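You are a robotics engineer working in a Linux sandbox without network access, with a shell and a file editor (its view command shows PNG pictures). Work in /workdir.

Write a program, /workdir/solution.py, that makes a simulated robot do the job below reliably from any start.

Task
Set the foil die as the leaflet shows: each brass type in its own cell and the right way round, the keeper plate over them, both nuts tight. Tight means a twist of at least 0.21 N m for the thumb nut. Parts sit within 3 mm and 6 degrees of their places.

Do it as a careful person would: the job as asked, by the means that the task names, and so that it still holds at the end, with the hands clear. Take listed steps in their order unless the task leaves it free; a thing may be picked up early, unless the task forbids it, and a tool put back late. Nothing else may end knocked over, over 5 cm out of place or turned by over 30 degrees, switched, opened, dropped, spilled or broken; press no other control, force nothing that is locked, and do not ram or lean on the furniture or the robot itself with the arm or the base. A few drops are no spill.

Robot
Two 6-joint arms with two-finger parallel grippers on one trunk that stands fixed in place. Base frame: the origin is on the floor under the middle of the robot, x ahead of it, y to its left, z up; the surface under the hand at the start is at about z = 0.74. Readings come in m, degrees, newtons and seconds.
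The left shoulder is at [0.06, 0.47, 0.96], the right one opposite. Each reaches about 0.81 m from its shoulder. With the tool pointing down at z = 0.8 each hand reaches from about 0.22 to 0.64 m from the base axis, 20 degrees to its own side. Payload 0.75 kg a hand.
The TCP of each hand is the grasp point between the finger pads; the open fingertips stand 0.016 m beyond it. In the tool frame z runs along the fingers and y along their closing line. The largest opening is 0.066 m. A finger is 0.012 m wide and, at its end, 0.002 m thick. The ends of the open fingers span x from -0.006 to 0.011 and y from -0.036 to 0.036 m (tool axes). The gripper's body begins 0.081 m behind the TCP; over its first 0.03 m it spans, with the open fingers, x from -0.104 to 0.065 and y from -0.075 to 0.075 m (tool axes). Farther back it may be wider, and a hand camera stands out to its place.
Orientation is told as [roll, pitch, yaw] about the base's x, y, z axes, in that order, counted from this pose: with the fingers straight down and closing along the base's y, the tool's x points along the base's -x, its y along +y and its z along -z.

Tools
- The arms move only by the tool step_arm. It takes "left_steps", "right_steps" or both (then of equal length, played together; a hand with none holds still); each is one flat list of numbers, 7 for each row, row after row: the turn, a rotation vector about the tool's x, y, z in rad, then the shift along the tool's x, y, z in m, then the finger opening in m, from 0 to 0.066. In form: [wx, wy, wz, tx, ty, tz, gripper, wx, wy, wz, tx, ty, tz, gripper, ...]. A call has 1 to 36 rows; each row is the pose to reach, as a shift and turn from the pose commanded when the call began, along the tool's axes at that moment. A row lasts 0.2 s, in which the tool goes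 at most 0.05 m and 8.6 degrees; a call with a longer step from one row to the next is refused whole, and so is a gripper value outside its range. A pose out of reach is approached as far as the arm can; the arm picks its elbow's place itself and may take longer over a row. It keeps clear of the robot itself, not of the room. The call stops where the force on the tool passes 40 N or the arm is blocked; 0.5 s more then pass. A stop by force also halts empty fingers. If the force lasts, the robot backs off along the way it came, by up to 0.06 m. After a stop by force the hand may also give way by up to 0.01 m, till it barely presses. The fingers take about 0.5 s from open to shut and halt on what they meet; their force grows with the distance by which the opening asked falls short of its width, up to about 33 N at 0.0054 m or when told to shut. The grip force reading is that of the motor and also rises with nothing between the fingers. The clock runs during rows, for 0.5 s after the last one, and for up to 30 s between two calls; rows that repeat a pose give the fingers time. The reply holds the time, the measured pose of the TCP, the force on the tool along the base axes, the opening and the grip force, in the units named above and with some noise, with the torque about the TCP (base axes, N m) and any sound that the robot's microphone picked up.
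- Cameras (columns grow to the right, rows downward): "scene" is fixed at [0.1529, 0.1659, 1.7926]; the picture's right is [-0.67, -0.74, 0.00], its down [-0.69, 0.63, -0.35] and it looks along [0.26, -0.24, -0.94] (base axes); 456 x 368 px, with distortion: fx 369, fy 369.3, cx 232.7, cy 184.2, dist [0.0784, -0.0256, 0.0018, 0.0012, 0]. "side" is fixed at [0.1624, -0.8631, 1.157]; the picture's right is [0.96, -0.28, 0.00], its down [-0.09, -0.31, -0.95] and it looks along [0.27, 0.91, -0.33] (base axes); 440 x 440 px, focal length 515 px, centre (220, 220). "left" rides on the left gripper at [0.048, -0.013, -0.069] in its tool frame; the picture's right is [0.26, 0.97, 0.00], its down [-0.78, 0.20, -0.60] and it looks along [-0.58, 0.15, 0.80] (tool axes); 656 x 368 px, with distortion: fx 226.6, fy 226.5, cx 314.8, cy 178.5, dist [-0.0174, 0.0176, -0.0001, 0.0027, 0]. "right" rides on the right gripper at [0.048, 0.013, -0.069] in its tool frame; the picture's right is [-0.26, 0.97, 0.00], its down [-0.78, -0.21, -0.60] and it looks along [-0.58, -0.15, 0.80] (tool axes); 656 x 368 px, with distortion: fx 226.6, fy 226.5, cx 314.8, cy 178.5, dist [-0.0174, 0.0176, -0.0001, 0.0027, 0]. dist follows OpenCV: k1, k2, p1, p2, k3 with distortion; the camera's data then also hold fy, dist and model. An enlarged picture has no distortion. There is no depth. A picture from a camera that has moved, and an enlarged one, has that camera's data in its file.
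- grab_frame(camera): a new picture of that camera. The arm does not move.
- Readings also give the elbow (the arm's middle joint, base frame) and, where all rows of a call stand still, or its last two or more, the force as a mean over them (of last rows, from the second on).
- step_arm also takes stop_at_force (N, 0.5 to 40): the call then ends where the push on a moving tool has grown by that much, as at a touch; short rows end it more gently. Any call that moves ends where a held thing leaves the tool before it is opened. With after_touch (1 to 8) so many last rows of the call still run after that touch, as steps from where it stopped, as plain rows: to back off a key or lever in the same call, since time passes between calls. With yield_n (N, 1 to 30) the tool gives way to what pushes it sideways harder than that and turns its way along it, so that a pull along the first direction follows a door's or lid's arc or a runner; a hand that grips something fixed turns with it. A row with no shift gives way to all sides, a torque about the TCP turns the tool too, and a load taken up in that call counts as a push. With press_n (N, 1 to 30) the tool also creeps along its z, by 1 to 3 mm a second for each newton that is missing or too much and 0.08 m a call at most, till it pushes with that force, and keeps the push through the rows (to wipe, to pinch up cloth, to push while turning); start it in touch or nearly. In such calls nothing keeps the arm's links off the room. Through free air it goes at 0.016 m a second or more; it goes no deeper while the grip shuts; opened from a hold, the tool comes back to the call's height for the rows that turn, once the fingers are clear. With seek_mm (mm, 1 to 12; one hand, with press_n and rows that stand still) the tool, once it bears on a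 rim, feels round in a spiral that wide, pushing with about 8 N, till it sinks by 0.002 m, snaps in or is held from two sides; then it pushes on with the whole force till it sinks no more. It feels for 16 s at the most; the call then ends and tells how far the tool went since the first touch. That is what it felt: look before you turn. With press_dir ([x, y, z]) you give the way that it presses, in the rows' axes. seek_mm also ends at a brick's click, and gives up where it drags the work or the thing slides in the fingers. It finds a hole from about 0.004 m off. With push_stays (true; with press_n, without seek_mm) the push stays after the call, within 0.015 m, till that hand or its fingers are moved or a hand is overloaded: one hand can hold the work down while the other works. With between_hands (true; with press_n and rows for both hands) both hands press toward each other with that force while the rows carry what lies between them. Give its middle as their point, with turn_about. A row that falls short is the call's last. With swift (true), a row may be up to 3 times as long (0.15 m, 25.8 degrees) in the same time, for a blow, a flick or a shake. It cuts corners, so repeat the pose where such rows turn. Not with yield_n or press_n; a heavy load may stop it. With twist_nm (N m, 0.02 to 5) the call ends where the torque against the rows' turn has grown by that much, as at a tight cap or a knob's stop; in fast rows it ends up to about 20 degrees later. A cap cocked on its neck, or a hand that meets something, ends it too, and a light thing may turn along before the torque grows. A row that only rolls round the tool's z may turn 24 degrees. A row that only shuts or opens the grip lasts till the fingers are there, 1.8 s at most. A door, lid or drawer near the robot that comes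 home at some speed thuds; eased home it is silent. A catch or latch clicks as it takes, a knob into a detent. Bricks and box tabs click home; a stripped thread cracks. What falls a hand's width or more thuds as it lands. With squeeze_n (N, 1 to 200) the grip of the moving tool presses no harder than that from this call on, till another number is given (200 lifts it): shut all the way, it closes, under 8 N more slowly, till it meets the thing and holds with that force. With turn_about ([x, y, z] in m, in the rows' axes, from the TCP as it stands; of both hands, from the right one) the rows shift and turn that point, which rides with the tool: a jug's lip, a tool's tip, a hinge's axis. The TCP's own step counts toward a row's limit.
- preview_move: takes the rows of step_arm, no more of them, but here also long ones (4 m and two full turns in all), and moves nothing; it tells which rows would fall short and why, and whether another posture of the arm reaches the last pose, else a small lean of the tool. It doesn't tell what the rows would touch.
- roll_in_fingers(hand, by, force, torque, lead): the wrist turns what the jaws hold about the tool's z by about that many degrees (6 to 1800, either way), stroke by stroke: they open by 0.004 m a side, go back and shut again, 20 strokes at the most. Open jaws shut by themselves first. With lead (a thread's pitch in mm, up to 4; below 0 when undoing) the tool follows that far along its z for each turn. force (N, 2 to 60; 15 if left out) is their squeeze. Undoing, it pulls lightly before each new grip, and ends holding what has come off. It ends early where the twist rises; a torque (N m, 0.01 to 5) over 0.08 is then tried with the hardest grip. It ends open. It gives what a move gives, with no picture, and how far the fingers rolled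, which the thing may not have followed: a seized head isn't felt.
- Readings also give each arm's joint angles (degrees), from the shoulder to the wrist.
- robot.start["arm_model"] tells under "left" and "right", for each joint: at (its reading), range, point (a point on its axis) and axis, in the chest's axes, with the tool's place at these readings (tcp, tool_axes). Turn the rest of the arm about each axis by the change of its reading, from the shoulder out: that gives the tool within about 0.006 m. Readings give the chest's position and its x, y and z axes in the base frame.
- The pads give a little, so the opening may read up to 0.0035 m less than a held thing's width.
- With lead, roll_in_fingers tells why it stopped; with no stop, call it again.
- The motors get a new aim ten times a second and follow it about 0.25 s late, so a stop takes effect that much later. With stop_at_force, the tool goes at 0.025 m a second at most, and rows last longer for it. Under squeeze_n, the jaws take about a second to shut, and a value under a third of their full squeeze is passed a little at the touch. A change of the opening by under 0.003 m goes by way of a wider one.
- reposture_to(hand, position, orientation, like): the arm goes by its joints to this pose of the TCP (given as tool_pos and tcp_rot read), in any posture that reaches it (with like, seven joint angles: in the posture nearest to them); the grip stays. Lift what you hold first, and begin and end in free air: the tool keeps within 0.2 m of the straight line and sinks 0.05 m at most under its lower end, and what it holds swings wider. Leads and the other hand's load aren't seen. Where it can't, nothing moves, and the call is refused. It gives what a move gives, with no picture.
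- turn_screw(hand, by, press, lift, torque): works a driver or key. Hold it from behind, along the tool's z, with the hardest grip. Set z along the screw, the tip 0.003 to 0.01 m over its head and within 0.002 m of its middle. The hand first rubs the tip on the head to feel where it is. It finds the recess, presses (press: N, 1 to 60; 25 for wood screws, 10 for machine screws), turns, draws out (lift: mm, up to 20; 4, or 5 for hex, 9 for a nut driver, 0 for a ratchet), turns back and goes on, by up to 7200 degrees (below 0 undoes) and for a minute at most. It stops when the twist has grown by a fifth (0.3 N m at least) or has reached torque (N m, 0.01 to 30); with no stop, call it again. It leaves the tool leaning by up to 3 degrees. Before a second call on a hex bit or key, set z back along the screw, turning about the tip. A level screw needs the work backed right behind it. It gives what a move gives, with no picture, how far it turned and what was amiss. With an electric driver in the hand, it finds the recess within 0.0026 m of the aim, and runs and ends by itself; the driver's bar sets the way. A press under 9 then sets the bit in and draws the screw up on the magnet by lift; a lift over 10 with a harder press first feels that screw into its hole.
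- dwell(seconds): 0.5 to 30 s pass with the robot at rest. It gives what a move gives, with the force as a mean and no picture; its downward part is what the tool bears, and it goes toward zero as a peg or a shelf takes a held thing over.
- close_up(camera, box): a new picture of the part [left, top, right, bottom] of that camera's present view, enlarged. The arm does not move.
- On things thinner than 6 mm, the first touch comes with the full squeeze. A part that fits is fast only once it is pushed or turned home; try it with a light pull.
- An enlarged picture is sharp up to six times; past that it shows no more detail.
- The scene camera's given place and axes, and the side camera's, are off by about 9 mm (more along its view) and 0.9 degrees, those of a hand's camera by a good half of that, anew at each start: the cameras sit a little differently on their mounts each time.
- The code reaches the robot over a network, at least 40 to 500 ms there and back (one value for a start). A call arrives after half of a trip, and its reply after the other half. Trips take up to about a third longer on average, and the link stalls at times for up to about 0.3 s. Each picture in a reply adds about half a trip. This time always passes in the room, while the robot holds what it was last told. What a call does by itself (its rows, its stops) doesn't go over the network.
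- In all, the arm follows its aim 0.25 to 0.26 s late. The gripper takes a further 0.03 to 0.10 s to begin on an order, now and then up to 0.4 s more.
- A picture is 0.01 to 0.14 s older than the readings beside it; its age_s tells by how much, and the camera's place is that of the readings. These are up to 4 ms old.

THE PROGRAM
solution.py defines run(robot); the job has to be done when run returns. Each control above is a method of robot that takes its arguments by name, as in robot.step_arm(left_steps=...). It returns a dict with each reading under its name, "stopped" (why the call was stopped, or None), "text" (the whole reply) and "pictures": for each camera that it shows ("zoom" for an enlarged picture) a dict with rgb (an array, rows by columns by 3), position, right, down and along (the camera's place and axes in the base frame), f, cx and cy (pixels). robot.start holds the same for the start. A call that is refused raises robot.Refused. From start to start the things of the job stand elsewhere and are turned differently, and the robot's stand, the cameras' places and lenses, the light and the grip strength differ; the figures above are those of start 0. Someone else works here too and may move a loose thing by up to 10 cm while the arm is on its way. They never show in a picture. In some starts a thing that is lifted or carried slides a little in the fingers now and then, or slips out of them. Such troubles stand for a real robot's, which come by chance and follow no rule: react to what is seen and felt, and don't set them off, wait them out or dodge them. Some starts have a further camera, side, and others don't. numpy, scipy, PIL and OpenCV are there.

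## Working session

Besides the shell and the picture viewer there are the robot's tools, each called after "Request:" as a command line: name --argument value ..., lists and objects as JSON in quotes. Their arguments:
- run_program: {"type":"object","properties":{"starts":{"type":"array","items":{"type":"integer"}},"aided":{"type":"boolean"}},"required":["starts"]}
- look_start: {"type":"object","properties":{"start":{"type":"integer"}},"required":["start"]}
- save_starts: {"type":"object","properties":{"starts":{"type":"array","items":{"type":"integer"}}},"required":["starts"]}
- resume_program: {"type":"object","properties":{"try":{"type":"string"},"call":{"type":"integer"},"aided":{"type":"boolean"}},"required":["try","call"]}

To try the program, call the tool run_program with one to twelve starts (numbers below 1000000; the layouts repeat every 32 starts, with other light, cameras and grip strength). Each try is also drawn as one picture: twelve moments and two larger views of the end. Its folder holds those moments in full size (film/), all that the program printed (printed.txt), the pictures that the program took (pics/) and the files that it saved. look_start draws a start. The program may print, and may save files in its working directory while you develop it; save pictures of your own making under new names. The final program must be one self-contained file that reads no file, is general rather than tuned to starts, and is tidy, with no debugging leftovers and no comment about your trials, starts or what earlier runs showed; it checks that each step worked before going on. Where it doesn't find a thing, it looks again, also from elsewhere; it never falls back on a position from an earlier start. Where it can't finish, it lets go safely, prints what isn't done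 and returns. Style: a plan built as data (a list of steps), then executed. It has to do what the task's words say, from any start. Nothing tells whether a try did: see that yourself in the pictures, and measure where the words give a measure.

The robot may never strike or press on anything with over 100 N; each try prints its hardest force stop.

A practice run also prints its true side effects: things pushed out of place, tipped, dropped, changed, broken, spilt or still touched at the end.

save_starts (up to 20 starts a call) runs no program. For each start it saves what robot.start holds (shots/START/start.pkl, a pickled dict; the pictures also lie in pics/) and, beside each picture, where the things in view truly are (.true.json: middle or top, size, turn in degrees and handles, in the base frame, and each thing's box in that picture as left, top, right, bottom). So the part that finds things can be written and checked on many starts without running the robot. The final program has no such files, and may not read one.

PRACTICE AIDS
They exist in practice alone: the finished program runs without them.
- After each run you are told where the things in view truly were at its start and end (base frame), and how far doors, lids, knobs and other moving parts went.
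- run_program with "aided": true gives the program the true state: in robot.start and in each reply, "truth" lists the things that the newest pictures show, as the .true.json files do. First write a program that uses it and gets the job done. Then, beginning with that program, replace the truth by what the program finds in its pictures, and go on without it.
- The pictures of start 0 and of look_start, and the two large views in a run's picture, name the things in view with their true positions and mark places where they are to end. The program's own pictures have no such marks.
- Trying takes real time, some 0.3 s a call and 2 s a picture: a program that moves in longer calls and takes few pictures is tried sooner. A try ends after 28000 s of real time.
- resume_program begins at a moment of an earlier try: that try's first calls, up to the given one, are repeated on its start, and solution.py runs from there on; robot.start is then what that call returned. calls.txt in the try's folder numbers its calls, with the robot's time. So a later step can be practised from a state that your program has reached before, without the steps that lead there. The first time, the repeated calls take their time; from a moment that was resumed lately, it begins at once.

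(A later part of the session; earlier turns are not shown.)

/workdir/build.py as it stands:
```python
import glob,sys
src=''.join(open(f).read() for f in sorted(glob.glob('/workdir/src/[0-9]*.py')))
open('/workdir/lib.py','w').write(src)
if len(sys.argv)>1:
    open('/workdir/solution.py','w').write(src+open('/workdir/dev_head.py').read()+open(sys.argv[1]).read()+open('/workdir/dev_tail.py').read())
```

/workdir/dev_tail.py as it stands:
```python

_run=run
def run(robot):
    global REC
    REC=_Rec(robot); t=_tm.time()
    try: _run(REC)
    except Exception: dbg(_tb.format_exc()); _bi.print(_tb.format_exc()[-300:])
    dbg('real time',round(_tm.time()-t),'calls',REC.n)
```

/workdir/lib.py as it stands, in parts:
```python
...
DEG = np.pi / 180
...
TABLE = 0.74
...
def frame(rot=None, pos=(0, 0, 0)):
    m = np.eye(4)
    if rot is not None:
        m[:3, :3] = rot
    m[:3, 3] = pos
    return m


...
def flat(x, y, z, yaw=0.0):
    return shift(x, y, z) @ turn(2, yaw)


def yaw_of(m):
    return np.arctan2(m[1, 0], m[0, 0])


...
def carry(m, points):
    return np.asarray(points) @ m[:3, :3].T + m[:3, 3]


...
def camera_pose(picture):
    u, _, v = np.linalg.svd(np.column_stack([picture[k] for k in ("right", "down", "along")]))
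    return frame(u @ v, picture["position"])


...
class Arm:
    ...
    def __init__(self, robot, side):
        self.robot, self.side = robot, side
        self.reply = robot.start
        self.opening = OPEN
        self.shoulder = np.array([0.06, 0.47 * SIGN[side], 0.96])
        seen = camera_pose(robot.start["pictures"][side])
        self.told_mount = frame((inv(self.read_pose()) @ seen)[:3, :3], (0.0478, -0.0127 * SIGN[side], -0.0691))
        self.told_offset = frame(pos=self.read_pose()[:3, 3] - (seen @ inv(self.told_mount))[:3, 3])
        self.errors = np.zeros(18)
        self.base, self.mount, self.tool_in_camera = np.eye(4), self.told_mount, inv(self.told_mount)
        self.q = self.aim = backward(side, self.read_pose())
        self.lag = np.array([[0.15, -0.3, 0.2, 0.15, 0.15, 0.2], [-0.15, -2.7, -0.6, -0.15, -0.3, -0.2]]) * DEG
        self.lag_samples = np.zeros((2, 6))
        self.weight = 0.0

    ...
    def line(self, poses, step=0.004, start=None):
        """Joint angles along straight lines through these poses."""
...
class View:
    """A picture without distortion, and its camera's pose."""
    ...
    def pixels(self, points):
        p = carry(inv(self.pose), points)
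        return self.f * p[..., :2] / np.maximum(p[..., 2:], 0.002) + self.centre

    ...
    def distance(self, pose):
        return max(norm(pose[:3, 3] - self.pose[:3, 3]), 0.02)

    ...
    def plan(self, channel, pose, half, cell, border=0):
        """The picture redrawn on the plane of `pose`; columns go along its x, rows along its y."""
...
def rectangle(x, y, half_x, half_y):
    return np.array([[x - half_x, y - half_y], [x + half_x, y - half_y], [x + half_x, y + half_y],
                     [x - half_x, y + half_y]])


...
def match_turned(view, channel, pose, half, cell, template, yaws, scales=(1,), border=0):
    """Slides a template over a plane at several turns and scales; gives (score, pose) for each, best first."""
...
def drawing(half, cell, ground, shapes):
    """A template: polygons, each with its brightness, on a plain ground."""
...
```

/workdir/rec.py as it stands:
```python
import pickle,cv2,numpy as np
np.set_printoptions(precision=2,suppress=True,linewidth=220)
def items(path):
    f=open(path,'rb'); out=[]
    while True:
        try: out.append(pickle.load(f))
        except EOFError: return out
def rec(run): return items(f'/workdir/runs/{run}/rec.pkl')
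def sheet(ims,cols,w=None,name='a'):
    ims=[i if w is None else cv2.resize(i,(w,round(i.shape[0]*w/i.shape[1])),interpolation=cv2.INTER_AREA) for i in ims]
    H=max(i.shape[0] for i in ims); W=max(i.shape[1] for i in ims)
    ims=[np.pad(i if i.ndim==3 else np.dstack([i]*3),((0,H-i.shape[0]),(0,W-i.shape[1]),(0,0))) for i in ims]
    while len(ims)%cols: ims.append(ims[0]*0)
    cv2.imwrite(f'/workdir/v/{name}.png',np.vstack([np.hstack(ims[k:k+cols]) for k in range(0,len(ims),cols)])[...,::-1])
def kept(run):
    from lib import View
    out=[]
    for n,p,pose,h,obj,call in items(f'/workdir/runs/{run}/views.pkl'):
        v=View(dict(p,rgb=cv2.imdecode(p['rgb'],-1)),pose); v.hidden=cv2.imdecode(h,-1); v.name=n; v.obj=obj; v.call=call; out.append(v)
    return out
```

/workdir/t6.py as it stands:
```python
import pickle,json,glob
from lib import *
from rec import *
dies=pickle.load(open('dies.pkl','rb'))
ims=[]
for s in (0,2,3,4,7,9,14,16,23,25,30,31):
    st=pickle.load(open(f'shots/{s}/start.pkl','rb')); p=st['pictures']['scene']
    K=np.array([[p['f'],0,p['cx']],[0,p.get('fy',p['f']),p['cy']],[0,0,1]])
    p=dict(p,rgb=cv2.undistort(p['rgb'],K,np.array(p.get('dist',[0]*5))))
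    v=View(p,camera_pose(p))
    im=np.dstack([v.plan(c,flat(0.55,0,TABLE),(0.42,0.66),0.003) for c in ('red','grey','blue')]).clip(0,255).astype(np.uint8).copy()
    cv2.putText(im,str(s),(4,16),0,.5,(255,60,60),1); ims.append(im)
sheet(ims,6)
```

View /workdir/start0/pics/000_scene.png

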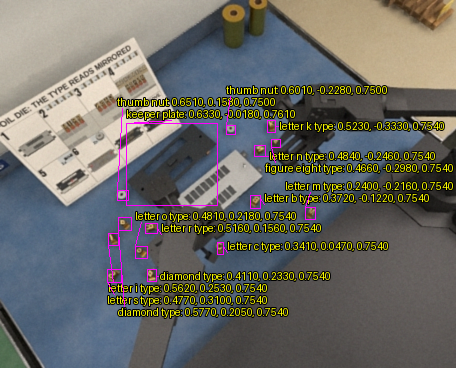

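```bash
cd /workdir && cat e15.py; tail -40 runs/030_start105/log.txt; grep -n "draw\|hooked\|KEEPER\|find keeper" runs/024_*/log.txt | cut -c1-200
```

```text
def run(robot):
    job=restore(Job,'024_start105',431); REC.n=445
    R=[]; f=open('/workdir/runs/024_start105/rec.pkl','rb')
    for _ in range(446): R.append(_pk.load(f))
    l,r=job.arms
    r.note(R[445][2]); r.opening=0
    r.reposture(r.rest_aim(r.q))
    r.weight=KEEPER_WEIGHT
    base=r.tool()
    def rad(): return norm((carry(r.tool(),(0,0,-HAND))-r.shoulder)[:2])
    for k in range(1,5):
        p=shift(0,-0.02*k,0)@base
        r.glide(p,step=0.003,free=False)
        dbg('slid',k,round(rad(),3),(r.tool()-p)[:3,3]*1000,r.reading('contact_force'),r.q/DEG)
        r.glide(shift(z=0.015)@p,step=0.004,free=False)
        dbg('lift',k,round(rad(),3),(r.tool()-p)[:3,3]*1000,r.reading('contact_force'),(r.q-r.aim)/DEG)
        side_look('side',r.tool()[:3,3],0.16)
        r.glide(p,step=0.004,free=False)
    r.glide(shift(z=0.045)@p,step=0.004,free=False)
    dbg('lift',k,round(rad(),3),(r.tool()-p)[:3,3]*1000,r.reading('contact_force'),(r.q-r.aim)/DEG)
    side_look('side',r.tool()[:3,3],0.16)
slid 1 0.578 [0.93 1.15 0.65] [18.7, 16.8, -7.3] [ 41.89  63.01  46.98 -28.49  43.95  61.25]
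lift 1 0.577 [-0.45 -1.06 12.18] [12.8, 11.2, -9.4] [-0.03  3.82  0.63  0.17 -0.4   0.06]
slid 2 0.564 [0.76 1.69 0.82] [17.1, 15.1, -8.8] [ 40.42  59.27  54.65 -29.99  39.73  62.75]
lift 2 0.563 [-0.52  0.15 12.85] [12.1, 11.2, -9.3] [ 0.03  3.77  0.47  0.21 -0.47  0.32]
slid 3 0.55 [0.7  1.05 0.78] [15.0, 13.0, -9.5] [ 38.79  56.12  61.1  -31.32  36.13  63.83]
lift 3 0.549 [ 0.01 -0.86 13.34] [14.6, 12.9, -9.9] [-0.04  3.53  0.82 -0.27 -0.82  0.87]
slid 4 0.538 [0.73 2.34 0.38] [14.3, 11.7, -9.2] [ 37.29  53.78  66.02 -32.66  33.39  64.31]
lift 4 0.537 [-0.17  0.42 13.31] [13.7, 10.3, -8.7] [ 0.04  3.63  0.42 -0.01 -0.56  0.17]
lift 4 0.537 [ 0.93 -0.49 44.74] [-0.5, -1.2, -9.0] [ 0.05  3.62  1.1  -0.49 -0.17  0.78]
real time 26 calls 464
runs/024_start100/log.txt:2:find keeper 219 0.68 [603.5 -34.4 761.1  -0.3  -0.1  -7.3]
runs/024_start100/log.txt:123:find keeper 215 0.67 [603.3 -34.4 761.3  -0.3  -0.2  -7.4]
runs/024_start100/log.txt:226:find keeper 221 0.69 [603.3 -34.4 761.4  -0.3  -0.3  -7.4]
runs/024_start100/log.txt:239:find keeper 216 0.67 [603.4 -34.4 761.1  -0.2  -0.3  -7.3]
runs/024_start100/log.txt:252:find keeper 204 0.63 [603.4 -34.4 761.1  -0.3  -0.2  -7.4]
runs/024_start100/log.txt:264:find keeper 210 0.65 [603.3 -34.4 761.3  -0.4  -0.2  -7.4]
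runs/024_start101/log.txt:2:find keeper 166 0.52 [642.  -34.6 773.3   1.6  -2.2   8.5]
runs/024_start101/log.txt:251:refind keeper 0.38 50 0.19 [-1.   2.6 -3.   0.1  0.3  0.1]
runs/024_start101/log.txt:252:refind keeper 0.41 54 0.21 [-0.8  2.2 -3.1  0.1  0.3  0.1]
runs/024_start101/log.txt:262:find keeper 170 0.53 [642.4 -34.9 772.4   1.5  -2.2   8.4]
runs/024_start101/log.txt:264:refind keeper 0.55 72 0.27 [-0.1  2.5 -3.2 -0.1  0.1  0.4]
runs/024_start101/log.txt:265:refind keeper 0.53 70 0.27 [-0.4  2.4 -2.7  0.1  0.3  0.4]
runs/024_start101/log.txt:275:find keeper 166 0.52 [642.6 -35.  772.    1.4  -2.1   8.4]
runs/024_start101/log.txt:277:refind keeper 0.58 76 0.29 [-0.6  2.4 -2.7  0.1  0.3  0.4]
runs/024_start101/log.txt:278:refind keeper 0.55 72 0.27 [-0.6  2.6 -3.   0.   0.3  0.4]
runs/024_start101/log.txt:288:find keeper 161 0.5 [642.3 -34.9 772.3   1.5  -2.3   8.4]
runs/024_start101/log.txt:290:refind keeper 0.59 78 0.3 [-0.3  2.5 -2.7  0.   0.3  0.4]
runs/024_start101/log.txt:291:refind keeper 0.49 65 0.25 [-0.3  2.2 -2.7  0.1  0.1  0.4]
runs/024_start101/log.txt:301:find keeper 164 0.51 [642.4 -34.9 772.2   1.5  -2.3   8.4]
runs/024_start102/log.txt:2:find keeper 253 0.79 [656.2 -76.5 759.7  -0.8  -0.4  -3.3]
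runs/024_start102/log.txt:208:find keeper 251 0.78 [656.2 -76.5 759.7  -0.7  -0.4  -3.2]
runs/024_start102/log.txt:301:find keeper 252 0.78 [655.9 -76.3 760.6  -0.6  -0.3  -3.2]
runs/024_start102/log.txt:329:find keeper 248 0.77 [656.  -76.4 760.2  -0.7  -0.3  -3.2]
runs/024_start102/log.txt:358:find keeper 254 0.79 [656.1 -76.4 760.   -0.7  -0.4  -3.2]
runs/024_start102/log.txt:385:find keeper 254 0.79 [655.9 -76.3 760.3  -0.6  -0.3  -3.2]
runs/024_start103/log.txt:2:find keeper 260 0.81 [655.  -77.7 766.5  -0.8   0.2   0.9]
runs/024_start103/log.txt:276:KEEPER right lean 38 1.1248591032032442
runs/024_start103/log.txt:277:refind keeper 1.35 135 0.68 [ 2.6 -3.3 -8.9  0.2  0.1 -0.3]
runs/024_start104/log.txt:2:find keeper 248 0.77 [596.4   0.3 757.1  -0.1   0.8  -0.6]
runs/024_start104/log.txt:186:find keeper 257 0.8 [596.    0.5 758.    0.1   0.7  -0.5]
runs/024_start104/log.txt:241:find keeper 241 0.75 [596.3   0.4 757.4  -0.    0.8  -0.5]
runs/024_start104/log.txt:293:find keeper 240 0.75 [596.3   0.3 757.2  -0.    0.8  -0.6]
runs/024_start104/log.txt:348:find keeper 243 0.75 [596.2   0.4 757.6   0.1   0.8  -0.5]
runs/024_start105/log.txt:2:find keeper 189 0.59 [607.8 -33.7 759.5   0.5  -0.1   1. ]
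runs/024_start105/log.txt:235:find keeper 157 0.49 [608.2 -33.7 758.7   0.2   0.4   0.9]
runs/024_start105/log.txt:288:refind keeper 1.53 178 0.77 [ 0.5 -0.7 -1.8 -0.1 -0.2  0.1]
runs/024_start105/log.txt:289:draw lean 27.0 pull 0.012 0.0 0.0
runs/024_start105/log.txt:290:hooked [-26.4   0.1  -7.5 -50.8 145.4  11.9] [13.4, 10.5, -2.1]
runs/024_start105/log.txt:291:drawn [-43.3  -0.5  -3.1 -52.3 144.3  12.3] [19.0, 13.8, -4.3]
runs/024_start105/log.txt:292:find keeper 144 0.45 [596.4 -34.4 763.1   1.4  -3.1   1.5]
runs/024_start105/log.txt:293:KEEPER right lean 34 0.8855467940715142
runs/024_start105/log.txt:294:refind keeper 1.09 106 0.55 [ 1.2 -5.1 -6.7 -0.1  1.4  1.3]
runs/024_start98/log.txt:2:find keeper 201 0.62 [650.1  14.9 764.1  -0.3  -0.4   5.6]
runs/024_start98/log.txt:179:find keeper 200 0.62 [650.2  14.9 763.8  -0.3  -0.4   5.6]
runs/024_start98/log.txt:222:find keeper 213 0.66 [650.1  15.  764.   -0.3  -0.4   5.6]
runs/024_start98/log.txt:266:find keeper 200 0.62 [650.1  14.9 764.   -0.5  -0.2   5.6]
runs/024_start98/log.txt:310:find keeper 198 0.61 [650.1  15.  764.   -0.4  -0.3   5.6]
runs/024_start99/log.txt:2:find keeper 220 0.68 [630.9  61.8 756.8   0.9   0.3   0.8]
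```

```bash
cd /workdir && python3 - <<'E'
import json,pickle,numpy as np
from lib import *
dies=pickle.load(open('dies.pkl','rb'))
for s in range(32):
    t=json.load(open(f'shots/{s}/pics/000_scene.true.json'))
    t=t if isinstance(t,list) else t.get('things',t)
    k=[o for o in t if 'keeper' in o['name']]
    n=[o for o in t if 'nut' in o['name']]
    d=dies[s]
    print(s, np.round(d[:2,3],3) if hasattr(d,'shape') and d.shape==(4,4) else d, round(yaw_of(d)/DEG,1), [(o['centre'],o.get('yaw')) for o in k],[o['centre'][:2] for o in n])
print(t[0]); print(set(o['name'] for o in t))
E
```

```text
0 [ 0.464 -0.041] -2.0 [([0.633, -0.018, 0.761], -85.0)] [[0.651, 0.158], [0.601, -0.228]]
1 [ 0.48  -0.051] 0.0 [([0.622, -0.05, 0.761], -90.0)] [[0.568, 0.142], [0.662, -0.227]]
2 [0.474 0.   ] 0.0 [([0.641, 0.03, 0.761], -84.0)] [[0.567, 0.297], [0.651, -0.15]]
3 [ 0.483 -0.042] 0.0 [([0.654, 0.042, 0.761], -90.0)] [[0.739, 0.226], [0.632, -0.128]]
4 [ 0.481 -0.036] 2.0 [([0.623, -0.027, 0.761], -97.0)] [[0.66, 0.223], [0.682, -0.285]]
5 [ 0.501 -0.003] 0.0 [([0.644, -0.03, 0.761], -81.0)] [[0.65, 0.15], [0.56, -0.32]]
6 [ 0.471 -0.078] 0.0 [([0.648, -0.06, 0.761], -93.0)] [[0.691, 0.194], [0.583, -0.372]]
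7 [ 0.471 -0.09 ] 0.0 [([0.642, -0.09, 0.761], -89.0)] [[0.694, 0.136], [0.669, -0.336]]
8 [0.48  0.006] 0.0 [([0.622, 0.0, 0.761], -90.0)] [[0.646, 0.206], [0.605, -0.32]]
9 [ 0.49  -0.045] -2.0 [([0.62, -0.043, 0.761], -89.0)] [[0.687, 0.142], [0.646, -0.222]]
10 [ 0.492 -0.054] 0.0 [([0.618, -0.083, 0.761], -94.0)] [[0.668, 0.095], [0.573, -0.301]]
11 [ 0.471 -0.033] 0.0 [([0.635, -0.073, 0.761], -92.0)] [[0.67, 0.111], [0.583, -0.349]]
12 [ 0.477 -0.093] 0.0 [([0.655, -0.115, 0.761], -92.0)] [[0.617, 0.192], [0.677, -0.338]]
13 [ 0.474 -0.093] 0.0 [([0.619, -0.063, 0.761], -84.0)] [[0.615, 0.194], [0.654, -0.268]]
14 [ 0.492 -0.12 ] 0.0 [([0.627, -0.099, 0.761], -80.0)] [[0.553, 0.123], [0.688, -0.286]]
15 [ 0.495 -0.105] 0.0 [([0.618, -0.095, 0.761], -87.0)] [[0.628, 0.088], [0.666, -0.387]]
16 [ 0.489 -0.024] 0.0 [([0.632, 0.017, 0.761], -94.0)] [[0.494, 0.276], [0.675, -0.258]]
17 [0.483 0.102] 0.0 [([0.631, 0.081, 0.761], -90.0)] [[0.576, 0.287], [0.668, -0.178]]
18 [ 0.486 -0.009] 2.0 [([0.65, -0.051, 0.761], -88.0)] [[0.59, 0.139], [0.63, -0.275]]
19 [ 0.477 -0.111] 0.0 [([0.639, -0.086, 0.761], -98.0)] [[0.666, 0.125], [0.666, -0.273]]
20 [ 0.497 -0.016] -2.0 [([0.628, -0.013, 0.761], -95.0)] [[0.655, 0.23], [0.662, -0.192]]
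21 [0.468 0.06 ] 0.0 [([0.644, 0.069, 0.761], -89.0)] [[0.634, 0.267], [0.569, -0.238]]
22 [ 0.492 -0.018] 0.0 [([0.627, 0.018, 0.761], -84.0)] [[0.666, 0.231], [0.683, -0.232]]
23 [0.474 0.051] 0.0 [([0.633, 0.05, 0.761], -90.0)] [[0.67, 0.299], [0.586, -0.186]]
24 [0.477 0.   ] 0.0 [([0.626, 0.036, 0.761], -90.0)] [[0.554, 0.217], [0.584, -0.143]]
25 [ 0.471 -0.003] 0.0 [([0.618, 0.012, 0.761], -88.0)] [[0.697, 0.226], [0.638, -0.177]]
26 [ 0.465 -0.102] 0.0 [([0.628, -0.102, 0.761], -91.0)] [[0.662, 0.073], [0.662, -0.315]]
27 [ 0.465 -0.102] 0.0 [([0.621, -0.069, 0.761], -82.0)] [[0.624, 0.177], [0.641, -0.262]]
28 [ 0.471 -0.033] 0.0 [([0.637, -0.036, 0.761], -81.0)] [[0.692, 0.182], [0.603, -0.29]]
29 [ 0.498 -0.102] 0.0 [([0.618, -0.098, 0.761], -94.0)] [[0.656, 0.143], [0.504, -0.385]]
30 [0.486 0.051] 0.0 [([0.642, 0.022, 0.761], -97.0)] [[0.686, 0.29], [0.69, -0.207]]
31 [ 0.492 -0.126] 0.0 [([0.63, -0.075, 0.761], -96.0)] [[0.683, 0.115], [0.681, -0.317]]
{'name': 'letter b type', 'centre': [0.554, -0.253, 0.754], 'size': [0.016, 0.03, 0.027], 'yaw': 11.0, 'tilt': 0, 'foot_top_z': [0.74, 0.767], 'box': [213, 119, 222, 133]}
{'diamond type', 'letter r type', 'letter n type', 'thumb nut', 'letter b type', 'letter c type', 'letter k type', 'figure eight type', 'letter a type', 'letter o type', 'letter i type', 'letter s type', 'keeper plate', 'letter m type'}
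```

```bash
cd /workdir && python3 t6.py && grep -n "TROUBLE" runs/024_*/log.txt runs/031_*/log.txt | cut -c1-150
```

```text
runs/024_start100/log.txt:110:TROUBLE set a type the left arm was stopped
runs/024_start100/log.txt:218:TROUBLE set a type the 8 needs another grip
runs/024_start100/log.txt:231:TROUBLE set a type the right arm was stopped
runs/024_start100/log.txt:244:TROUBLE set a type the right arm was stopped
runs/024_start100/log.txt:256:TROUBLE set a type the 8 needs another grip
runs/024_start101/log.txt:253:TROUBLE lay the keeper the keeper is not where it was
runs/024_start101/log.txt:266:TROUBLE lay the keeper the keeper is not where it was
runs/024_start101/log.txt:279:TROUBLE lay the keeper the keeper is not where it was
runs/024_start101/log.txt:292:TROUBLE lay the keeper the keeper is not where it was
runs/024_start102/log.txt:189:TROUBLE set a type the left arm was stopped
runs/024_start102/log.txt:287:TROUBLE set a type the diamond is not found
runs/024_start102/log.txt:316:TROUBLE set a type the diamond is not found
runs/024_start102/log.txt:344:TROUBLE set a type the diamond is not found
runs/024_start102/log.txt:372:TROUBLE set a type the diamond is not found
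runs/024_start103/log.txt:281:TROUBLE lay the keeper the right arm was stopped
runs/024_start104/log.txt:162:TROUBLE set a type the left arm was stopped
runs/024_start104/log.txt:215:TROUBLE set a type the S is not found
runs/024_start104/log.txt:267:TROUBLE set a type the S is not found
runs/024_start104/log.txt:321:TROUBLE set a type the S is not found
runs/024_start105/log.txt:223:TROUBLE set a type the o is not in the right hand
runs/024_start105/log.txt:298:TROUBLE lay the keeper the right arm was stopped
runs/024_start98/log.txt:159:TROUBLE set a type the left arm was stopped
runs/024_start98/log.txt:200:TROUBLE set a type the S is not found
runs/024_start98/log.txt:244:TROUBLE set a type the S is not found
runs/024_start98/log.txt:288:TROUBLE set a type the S is not found
runs/024_start99/log.txt:158:TROUBLE set a type does not go in
runs/031_start42/log.txt:78:TROUBLE the R is not where it was
runs/031_start43/log.txt:95:TROUBLE the R is not where it was
runs/031_start44/log.txt:68:TROUBLE the left arm was stopped
runs/031_start44/log.txt:126:TROUBLE the right arm was stopped
runs/031_start45/log.txt:71:TROUBLE the I is not where it was
runs/031_start45/log.txt:147:TROUBLE does not go in
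runs/031_start45/log.txt:166:    except Trouble as t: dbg('TROUBLE',t); job.recover()
runs/031_start46/log.txt:63:TROUBLE the left arm was stopped
runs/031_start46/log.txt:106:TROUBLE the right arm was stopped
```

View /workdir/v/a.png

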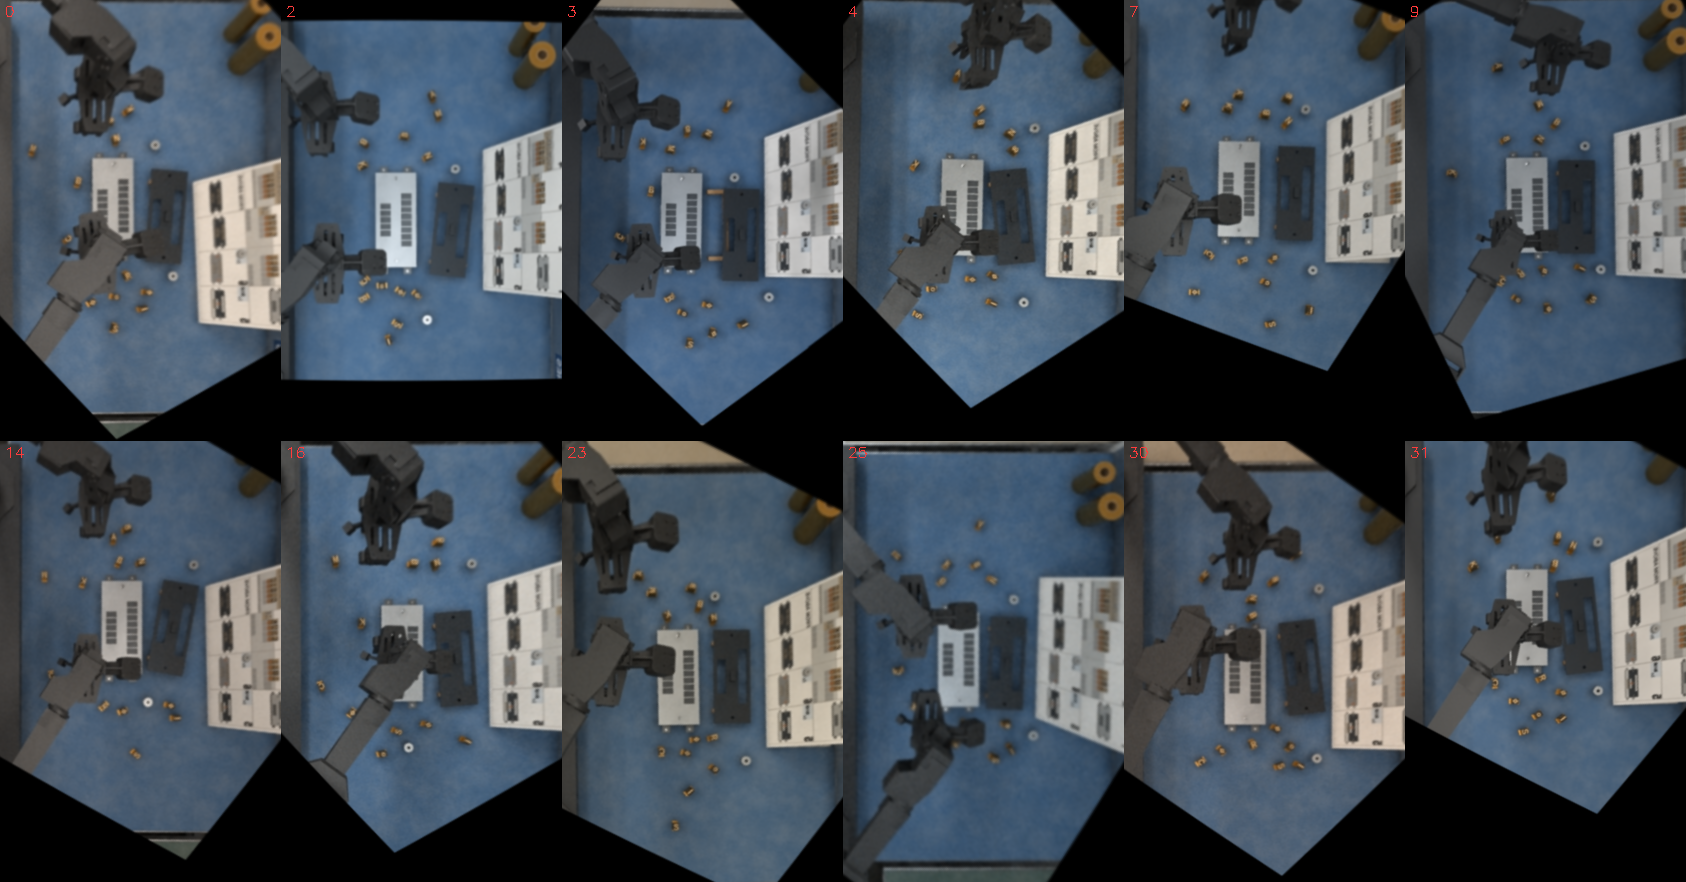

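```bash
cd /workdir && cat > t7.py <<'E'
import pickle,json,glob
from lib import *
from rec import *
dies=pickle.load(open('dies.pkl','rb'))
ims=[]
for s in range(32):
    st=pickle.load(open(f'shots/{s}/start.pkl','rb')); p=st['pictures']['scene']
    K=np.array([[p['f'],0,p['cx']],[0,p.get('fy',p['f']),p['cy']],[0,0,1]])
    p=dict(p,rgb=cv2.undistort(p['rgb'],K,np.array(p.get('dist',[0]*5))))
    v=View(p,camera_pose(p))
    cell=0.003
    template = drawing((0.018, 0.25), cell, 0, [(rectangle(0.05, 0, 0.05, 0.213), 1)])
    guess=flat(*carry(dies[s],(0.25,0,0))[:2],TABLE,0)
    sc,foot=match_turned(v,"red",guess,(0.09,0.42),cell,template,np.arange(-8,9,1)*DEG,border=50)[0]
    t=json.load(open(f'shots/{s}/pics/000_scene.true.json')); t=t if isinstance(t,list) else t.get('things',t)
    k=[o for o in t if 'keeper' in o['name']][0]['centre']
    nuts=np.array([o['centre'] for o in t if 'nut' in o['name']])
    print(s,round(sc,2),foot[:2,3]*1000,round(yaw_of(foot)/DEG),(foot[:2,3]-k[:2])*1000,(carry(inv(foot),nuts)[:,:2]*1000).ravel())
    im=np.dstack([v.plan(c,foot,(0.2,0.36),0.003) for c in ('red','grey','blue')]).clip(0,255).astype(np.uint8).copy()
    h,w=im.shape[:2]; cv2.line(im,(w//2,h//2-71),(w//2,h//2+71),(255,0,0),1)
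    cv2.putText(im,str(s),(4,16),0,.5,(255,60,60),1); ims.append(im)
sheet(ims,11)
E
python3 t7.py
```

```text
0 0.97 [715.42  93.84] -2 [ 82.42 111.84] [ -66.62   61.87 -103.12 -325.64]
1 0.97 [733.73  -9.06] -1 [111.73  40.94] [-168.34  148.14  -67.92 -219.16]
2 0.98 [736.  -3.] 0 [ 95. -33.] [-169.  300.  -85. -147.]
3 0.96 [739. -42.] 0 [ 85. -84.] [   0.  268. -107.  -86.]
4 0.97 [743.42 -45.04] 1 [120.42 -18.04] [ -78.73  269.46  -65.59 -238.85]
5 0.97 [769.  -6.] 0 [125.  24.] [-119.  156. -209. -314.]
6 0.98 [736. -84.] 0 [ 88. -24.] [ -45.  278. -153. -288.]
7 0.97 [736.   -89.74] 1 [94.    0.26] [ -38.05  226.44  -71.29 -245.06]
8 0.97 [730.37 -15.  ] 1 [108.37 -15.  ] [ -80.5   222.44 -130.67 -302.77]
9 0.98 [758.37 -48.43] -1 [138.37  -5.43] [ -74.68  189.16 -109.33 -175.5 ]
10 0.97 [757.57 -86.73] 1 [139.57  -3.73] [ -86.39  183.27 -188.29 -211.01]
11 0.96 [714.63 -53.89] -1 [79.63 19.11] [ -47.51  164.09 -126.46 -297.36]
12 0.96 [742. -93.] 0 [87. 22.] [-125.  285.  -65. -245.]
13 0.97 [729.51 -21.15] -2 [110.51  41.85] [-121.95  211.02  -66.85 -249.34]
14 0.97 [749.78 -18.12] -1 [122.78  80.88] [-199.21  137.66  -57.09 -268.92]
15 0.98 [ 757. -171.] 0 [139. -76.] [-129.  259.  -91. -216.]
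16 0.97 [751.05 -21.21] -1 [119.05 -38.21] [-262.2   292.68  -71.91 -238.08]
17 0.97 [750.79  89.69] -1 [119.79   8.69] [-178.2   194.23  -78.1  -269.09]
18 0.96 [745.16   5.94] 0 [95.16 56.94] [-155.16  133.06 -115.16 -280.94]
19 0.97 [ 735.53 -138.15] -1 [ 96.53 -52.15] [ -74.11  261.9   -67.16 -136.04]
20 0.97 [753.46 -21.66] -3 [125.46  -8.66] [-111.5   246.16  -82.42 -174.89]
21 0.97 [719.68 107.97] -2 [75.68 38.97] [ -91.17  155.94 -138.51 -351.02]
22 0.97 [760.15 -26.68] 1 [133.15 -44.68] [ -89.64  259.29  -80.73 -203.94]
23 0.98 [738.89  44.74] -1 [105.89  -5.26] [ -73.32  253.02 -148.84 -233.37]
24 0.98 [735.66  50.62] -3 [109.66  14.62] [-190.12  156.65 -141.32 -201.29]
25 0.97 [712.63 -39.15] 1 [ 94.63 -51.15] [ -11.    265.38  -77.02 -136.52]
26 0.97 [ 704.26 -183.67] 3 [ 76.26 -81.67] [ -28.77  258.53  -49.07 -128.93]
27 0.97 [ 714.21 -146.99] -1 [ 93.21 -77.99] [ -95.86  322.37  -71.2  -116.27]
28 0.98 [733. -39.] 0 [96. -3.] [ -41.  221. -130. -251.]
29 0.98 [ 759.26 -123.41] -2 [141.26 -25.41] [-112.49  262.64 -245.97 -270.34]
30 0.97 [754.  45.] 0 [112.  23.] [ -68.  245.  -64. -252.]
31 0.98 [748.73 -84.11] -1 [118.73  -9.11] [ -69.2   197.93  -63.66 -234.04]
```

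View /workdir/v/a.png

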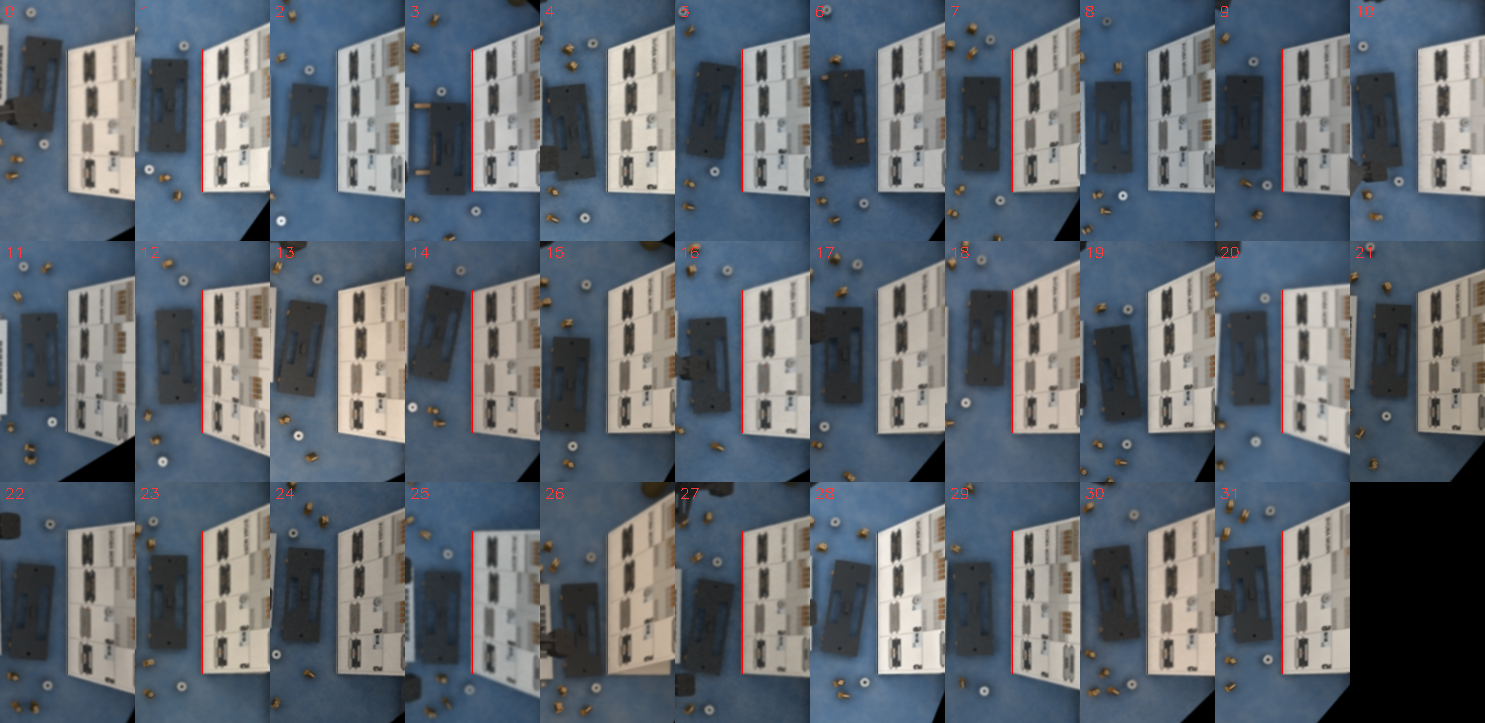

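```bash
cd /workdir && python3 build.py && cat > t8.py <<'E'
from lib import *
from rec import *
import sys
ims=[]
for run in sys.argv[1:]:
    V=[v for v in kept(run) if v.name.startswith('round')]
    for v in V:
        o=v.obj
        if 'type' not in o['name']: continue
        if o['tilt']==0: continue
        rgb=v.rgb.astype(np.float32); g=cv2.GaussianBlur(rgb,(0,0),1.5)
        b=(g[...,1]-g[...,2])/(g[...,1]+g[...,2]+10)
        u=v.pixels(np.array(o['centre'])); s=v.f/v.distance(frame(pos=o['centre']))*0.001/2.2
        M=np.array([[s,0,u[0]-s*90],[0,s,u[1]-s*90]])
        a=cv2.warpAffine(v.rgb,M,(180,180),flags=cv2.WARP_INVERSE_MAP|cv2.INTER_LINEAR)
        a=(255*(a/255.)**.75).astype(np.uint8)
        m=cv2.warpAffine((np.clip(b/0.6,0,1)*255).astype(np.uint8),M,(180,180),flags=cv2.WARP_INVERSE_MAP|cv2.INTER_LINEAR)
        cv2.putText(a,f"{run[-2:]} {o['name'][:8]} {o['tilt']} z{o['centre'][2]}",(2,12),0,.4,(255,60,60),1)
        ims.append(np.vstack([a,np.dstack([m]*3)]))
print(len(ims))
sheet(ims[:36],9)
E
python3 t8.py 031_start42 031_start44
```

```text
39
```

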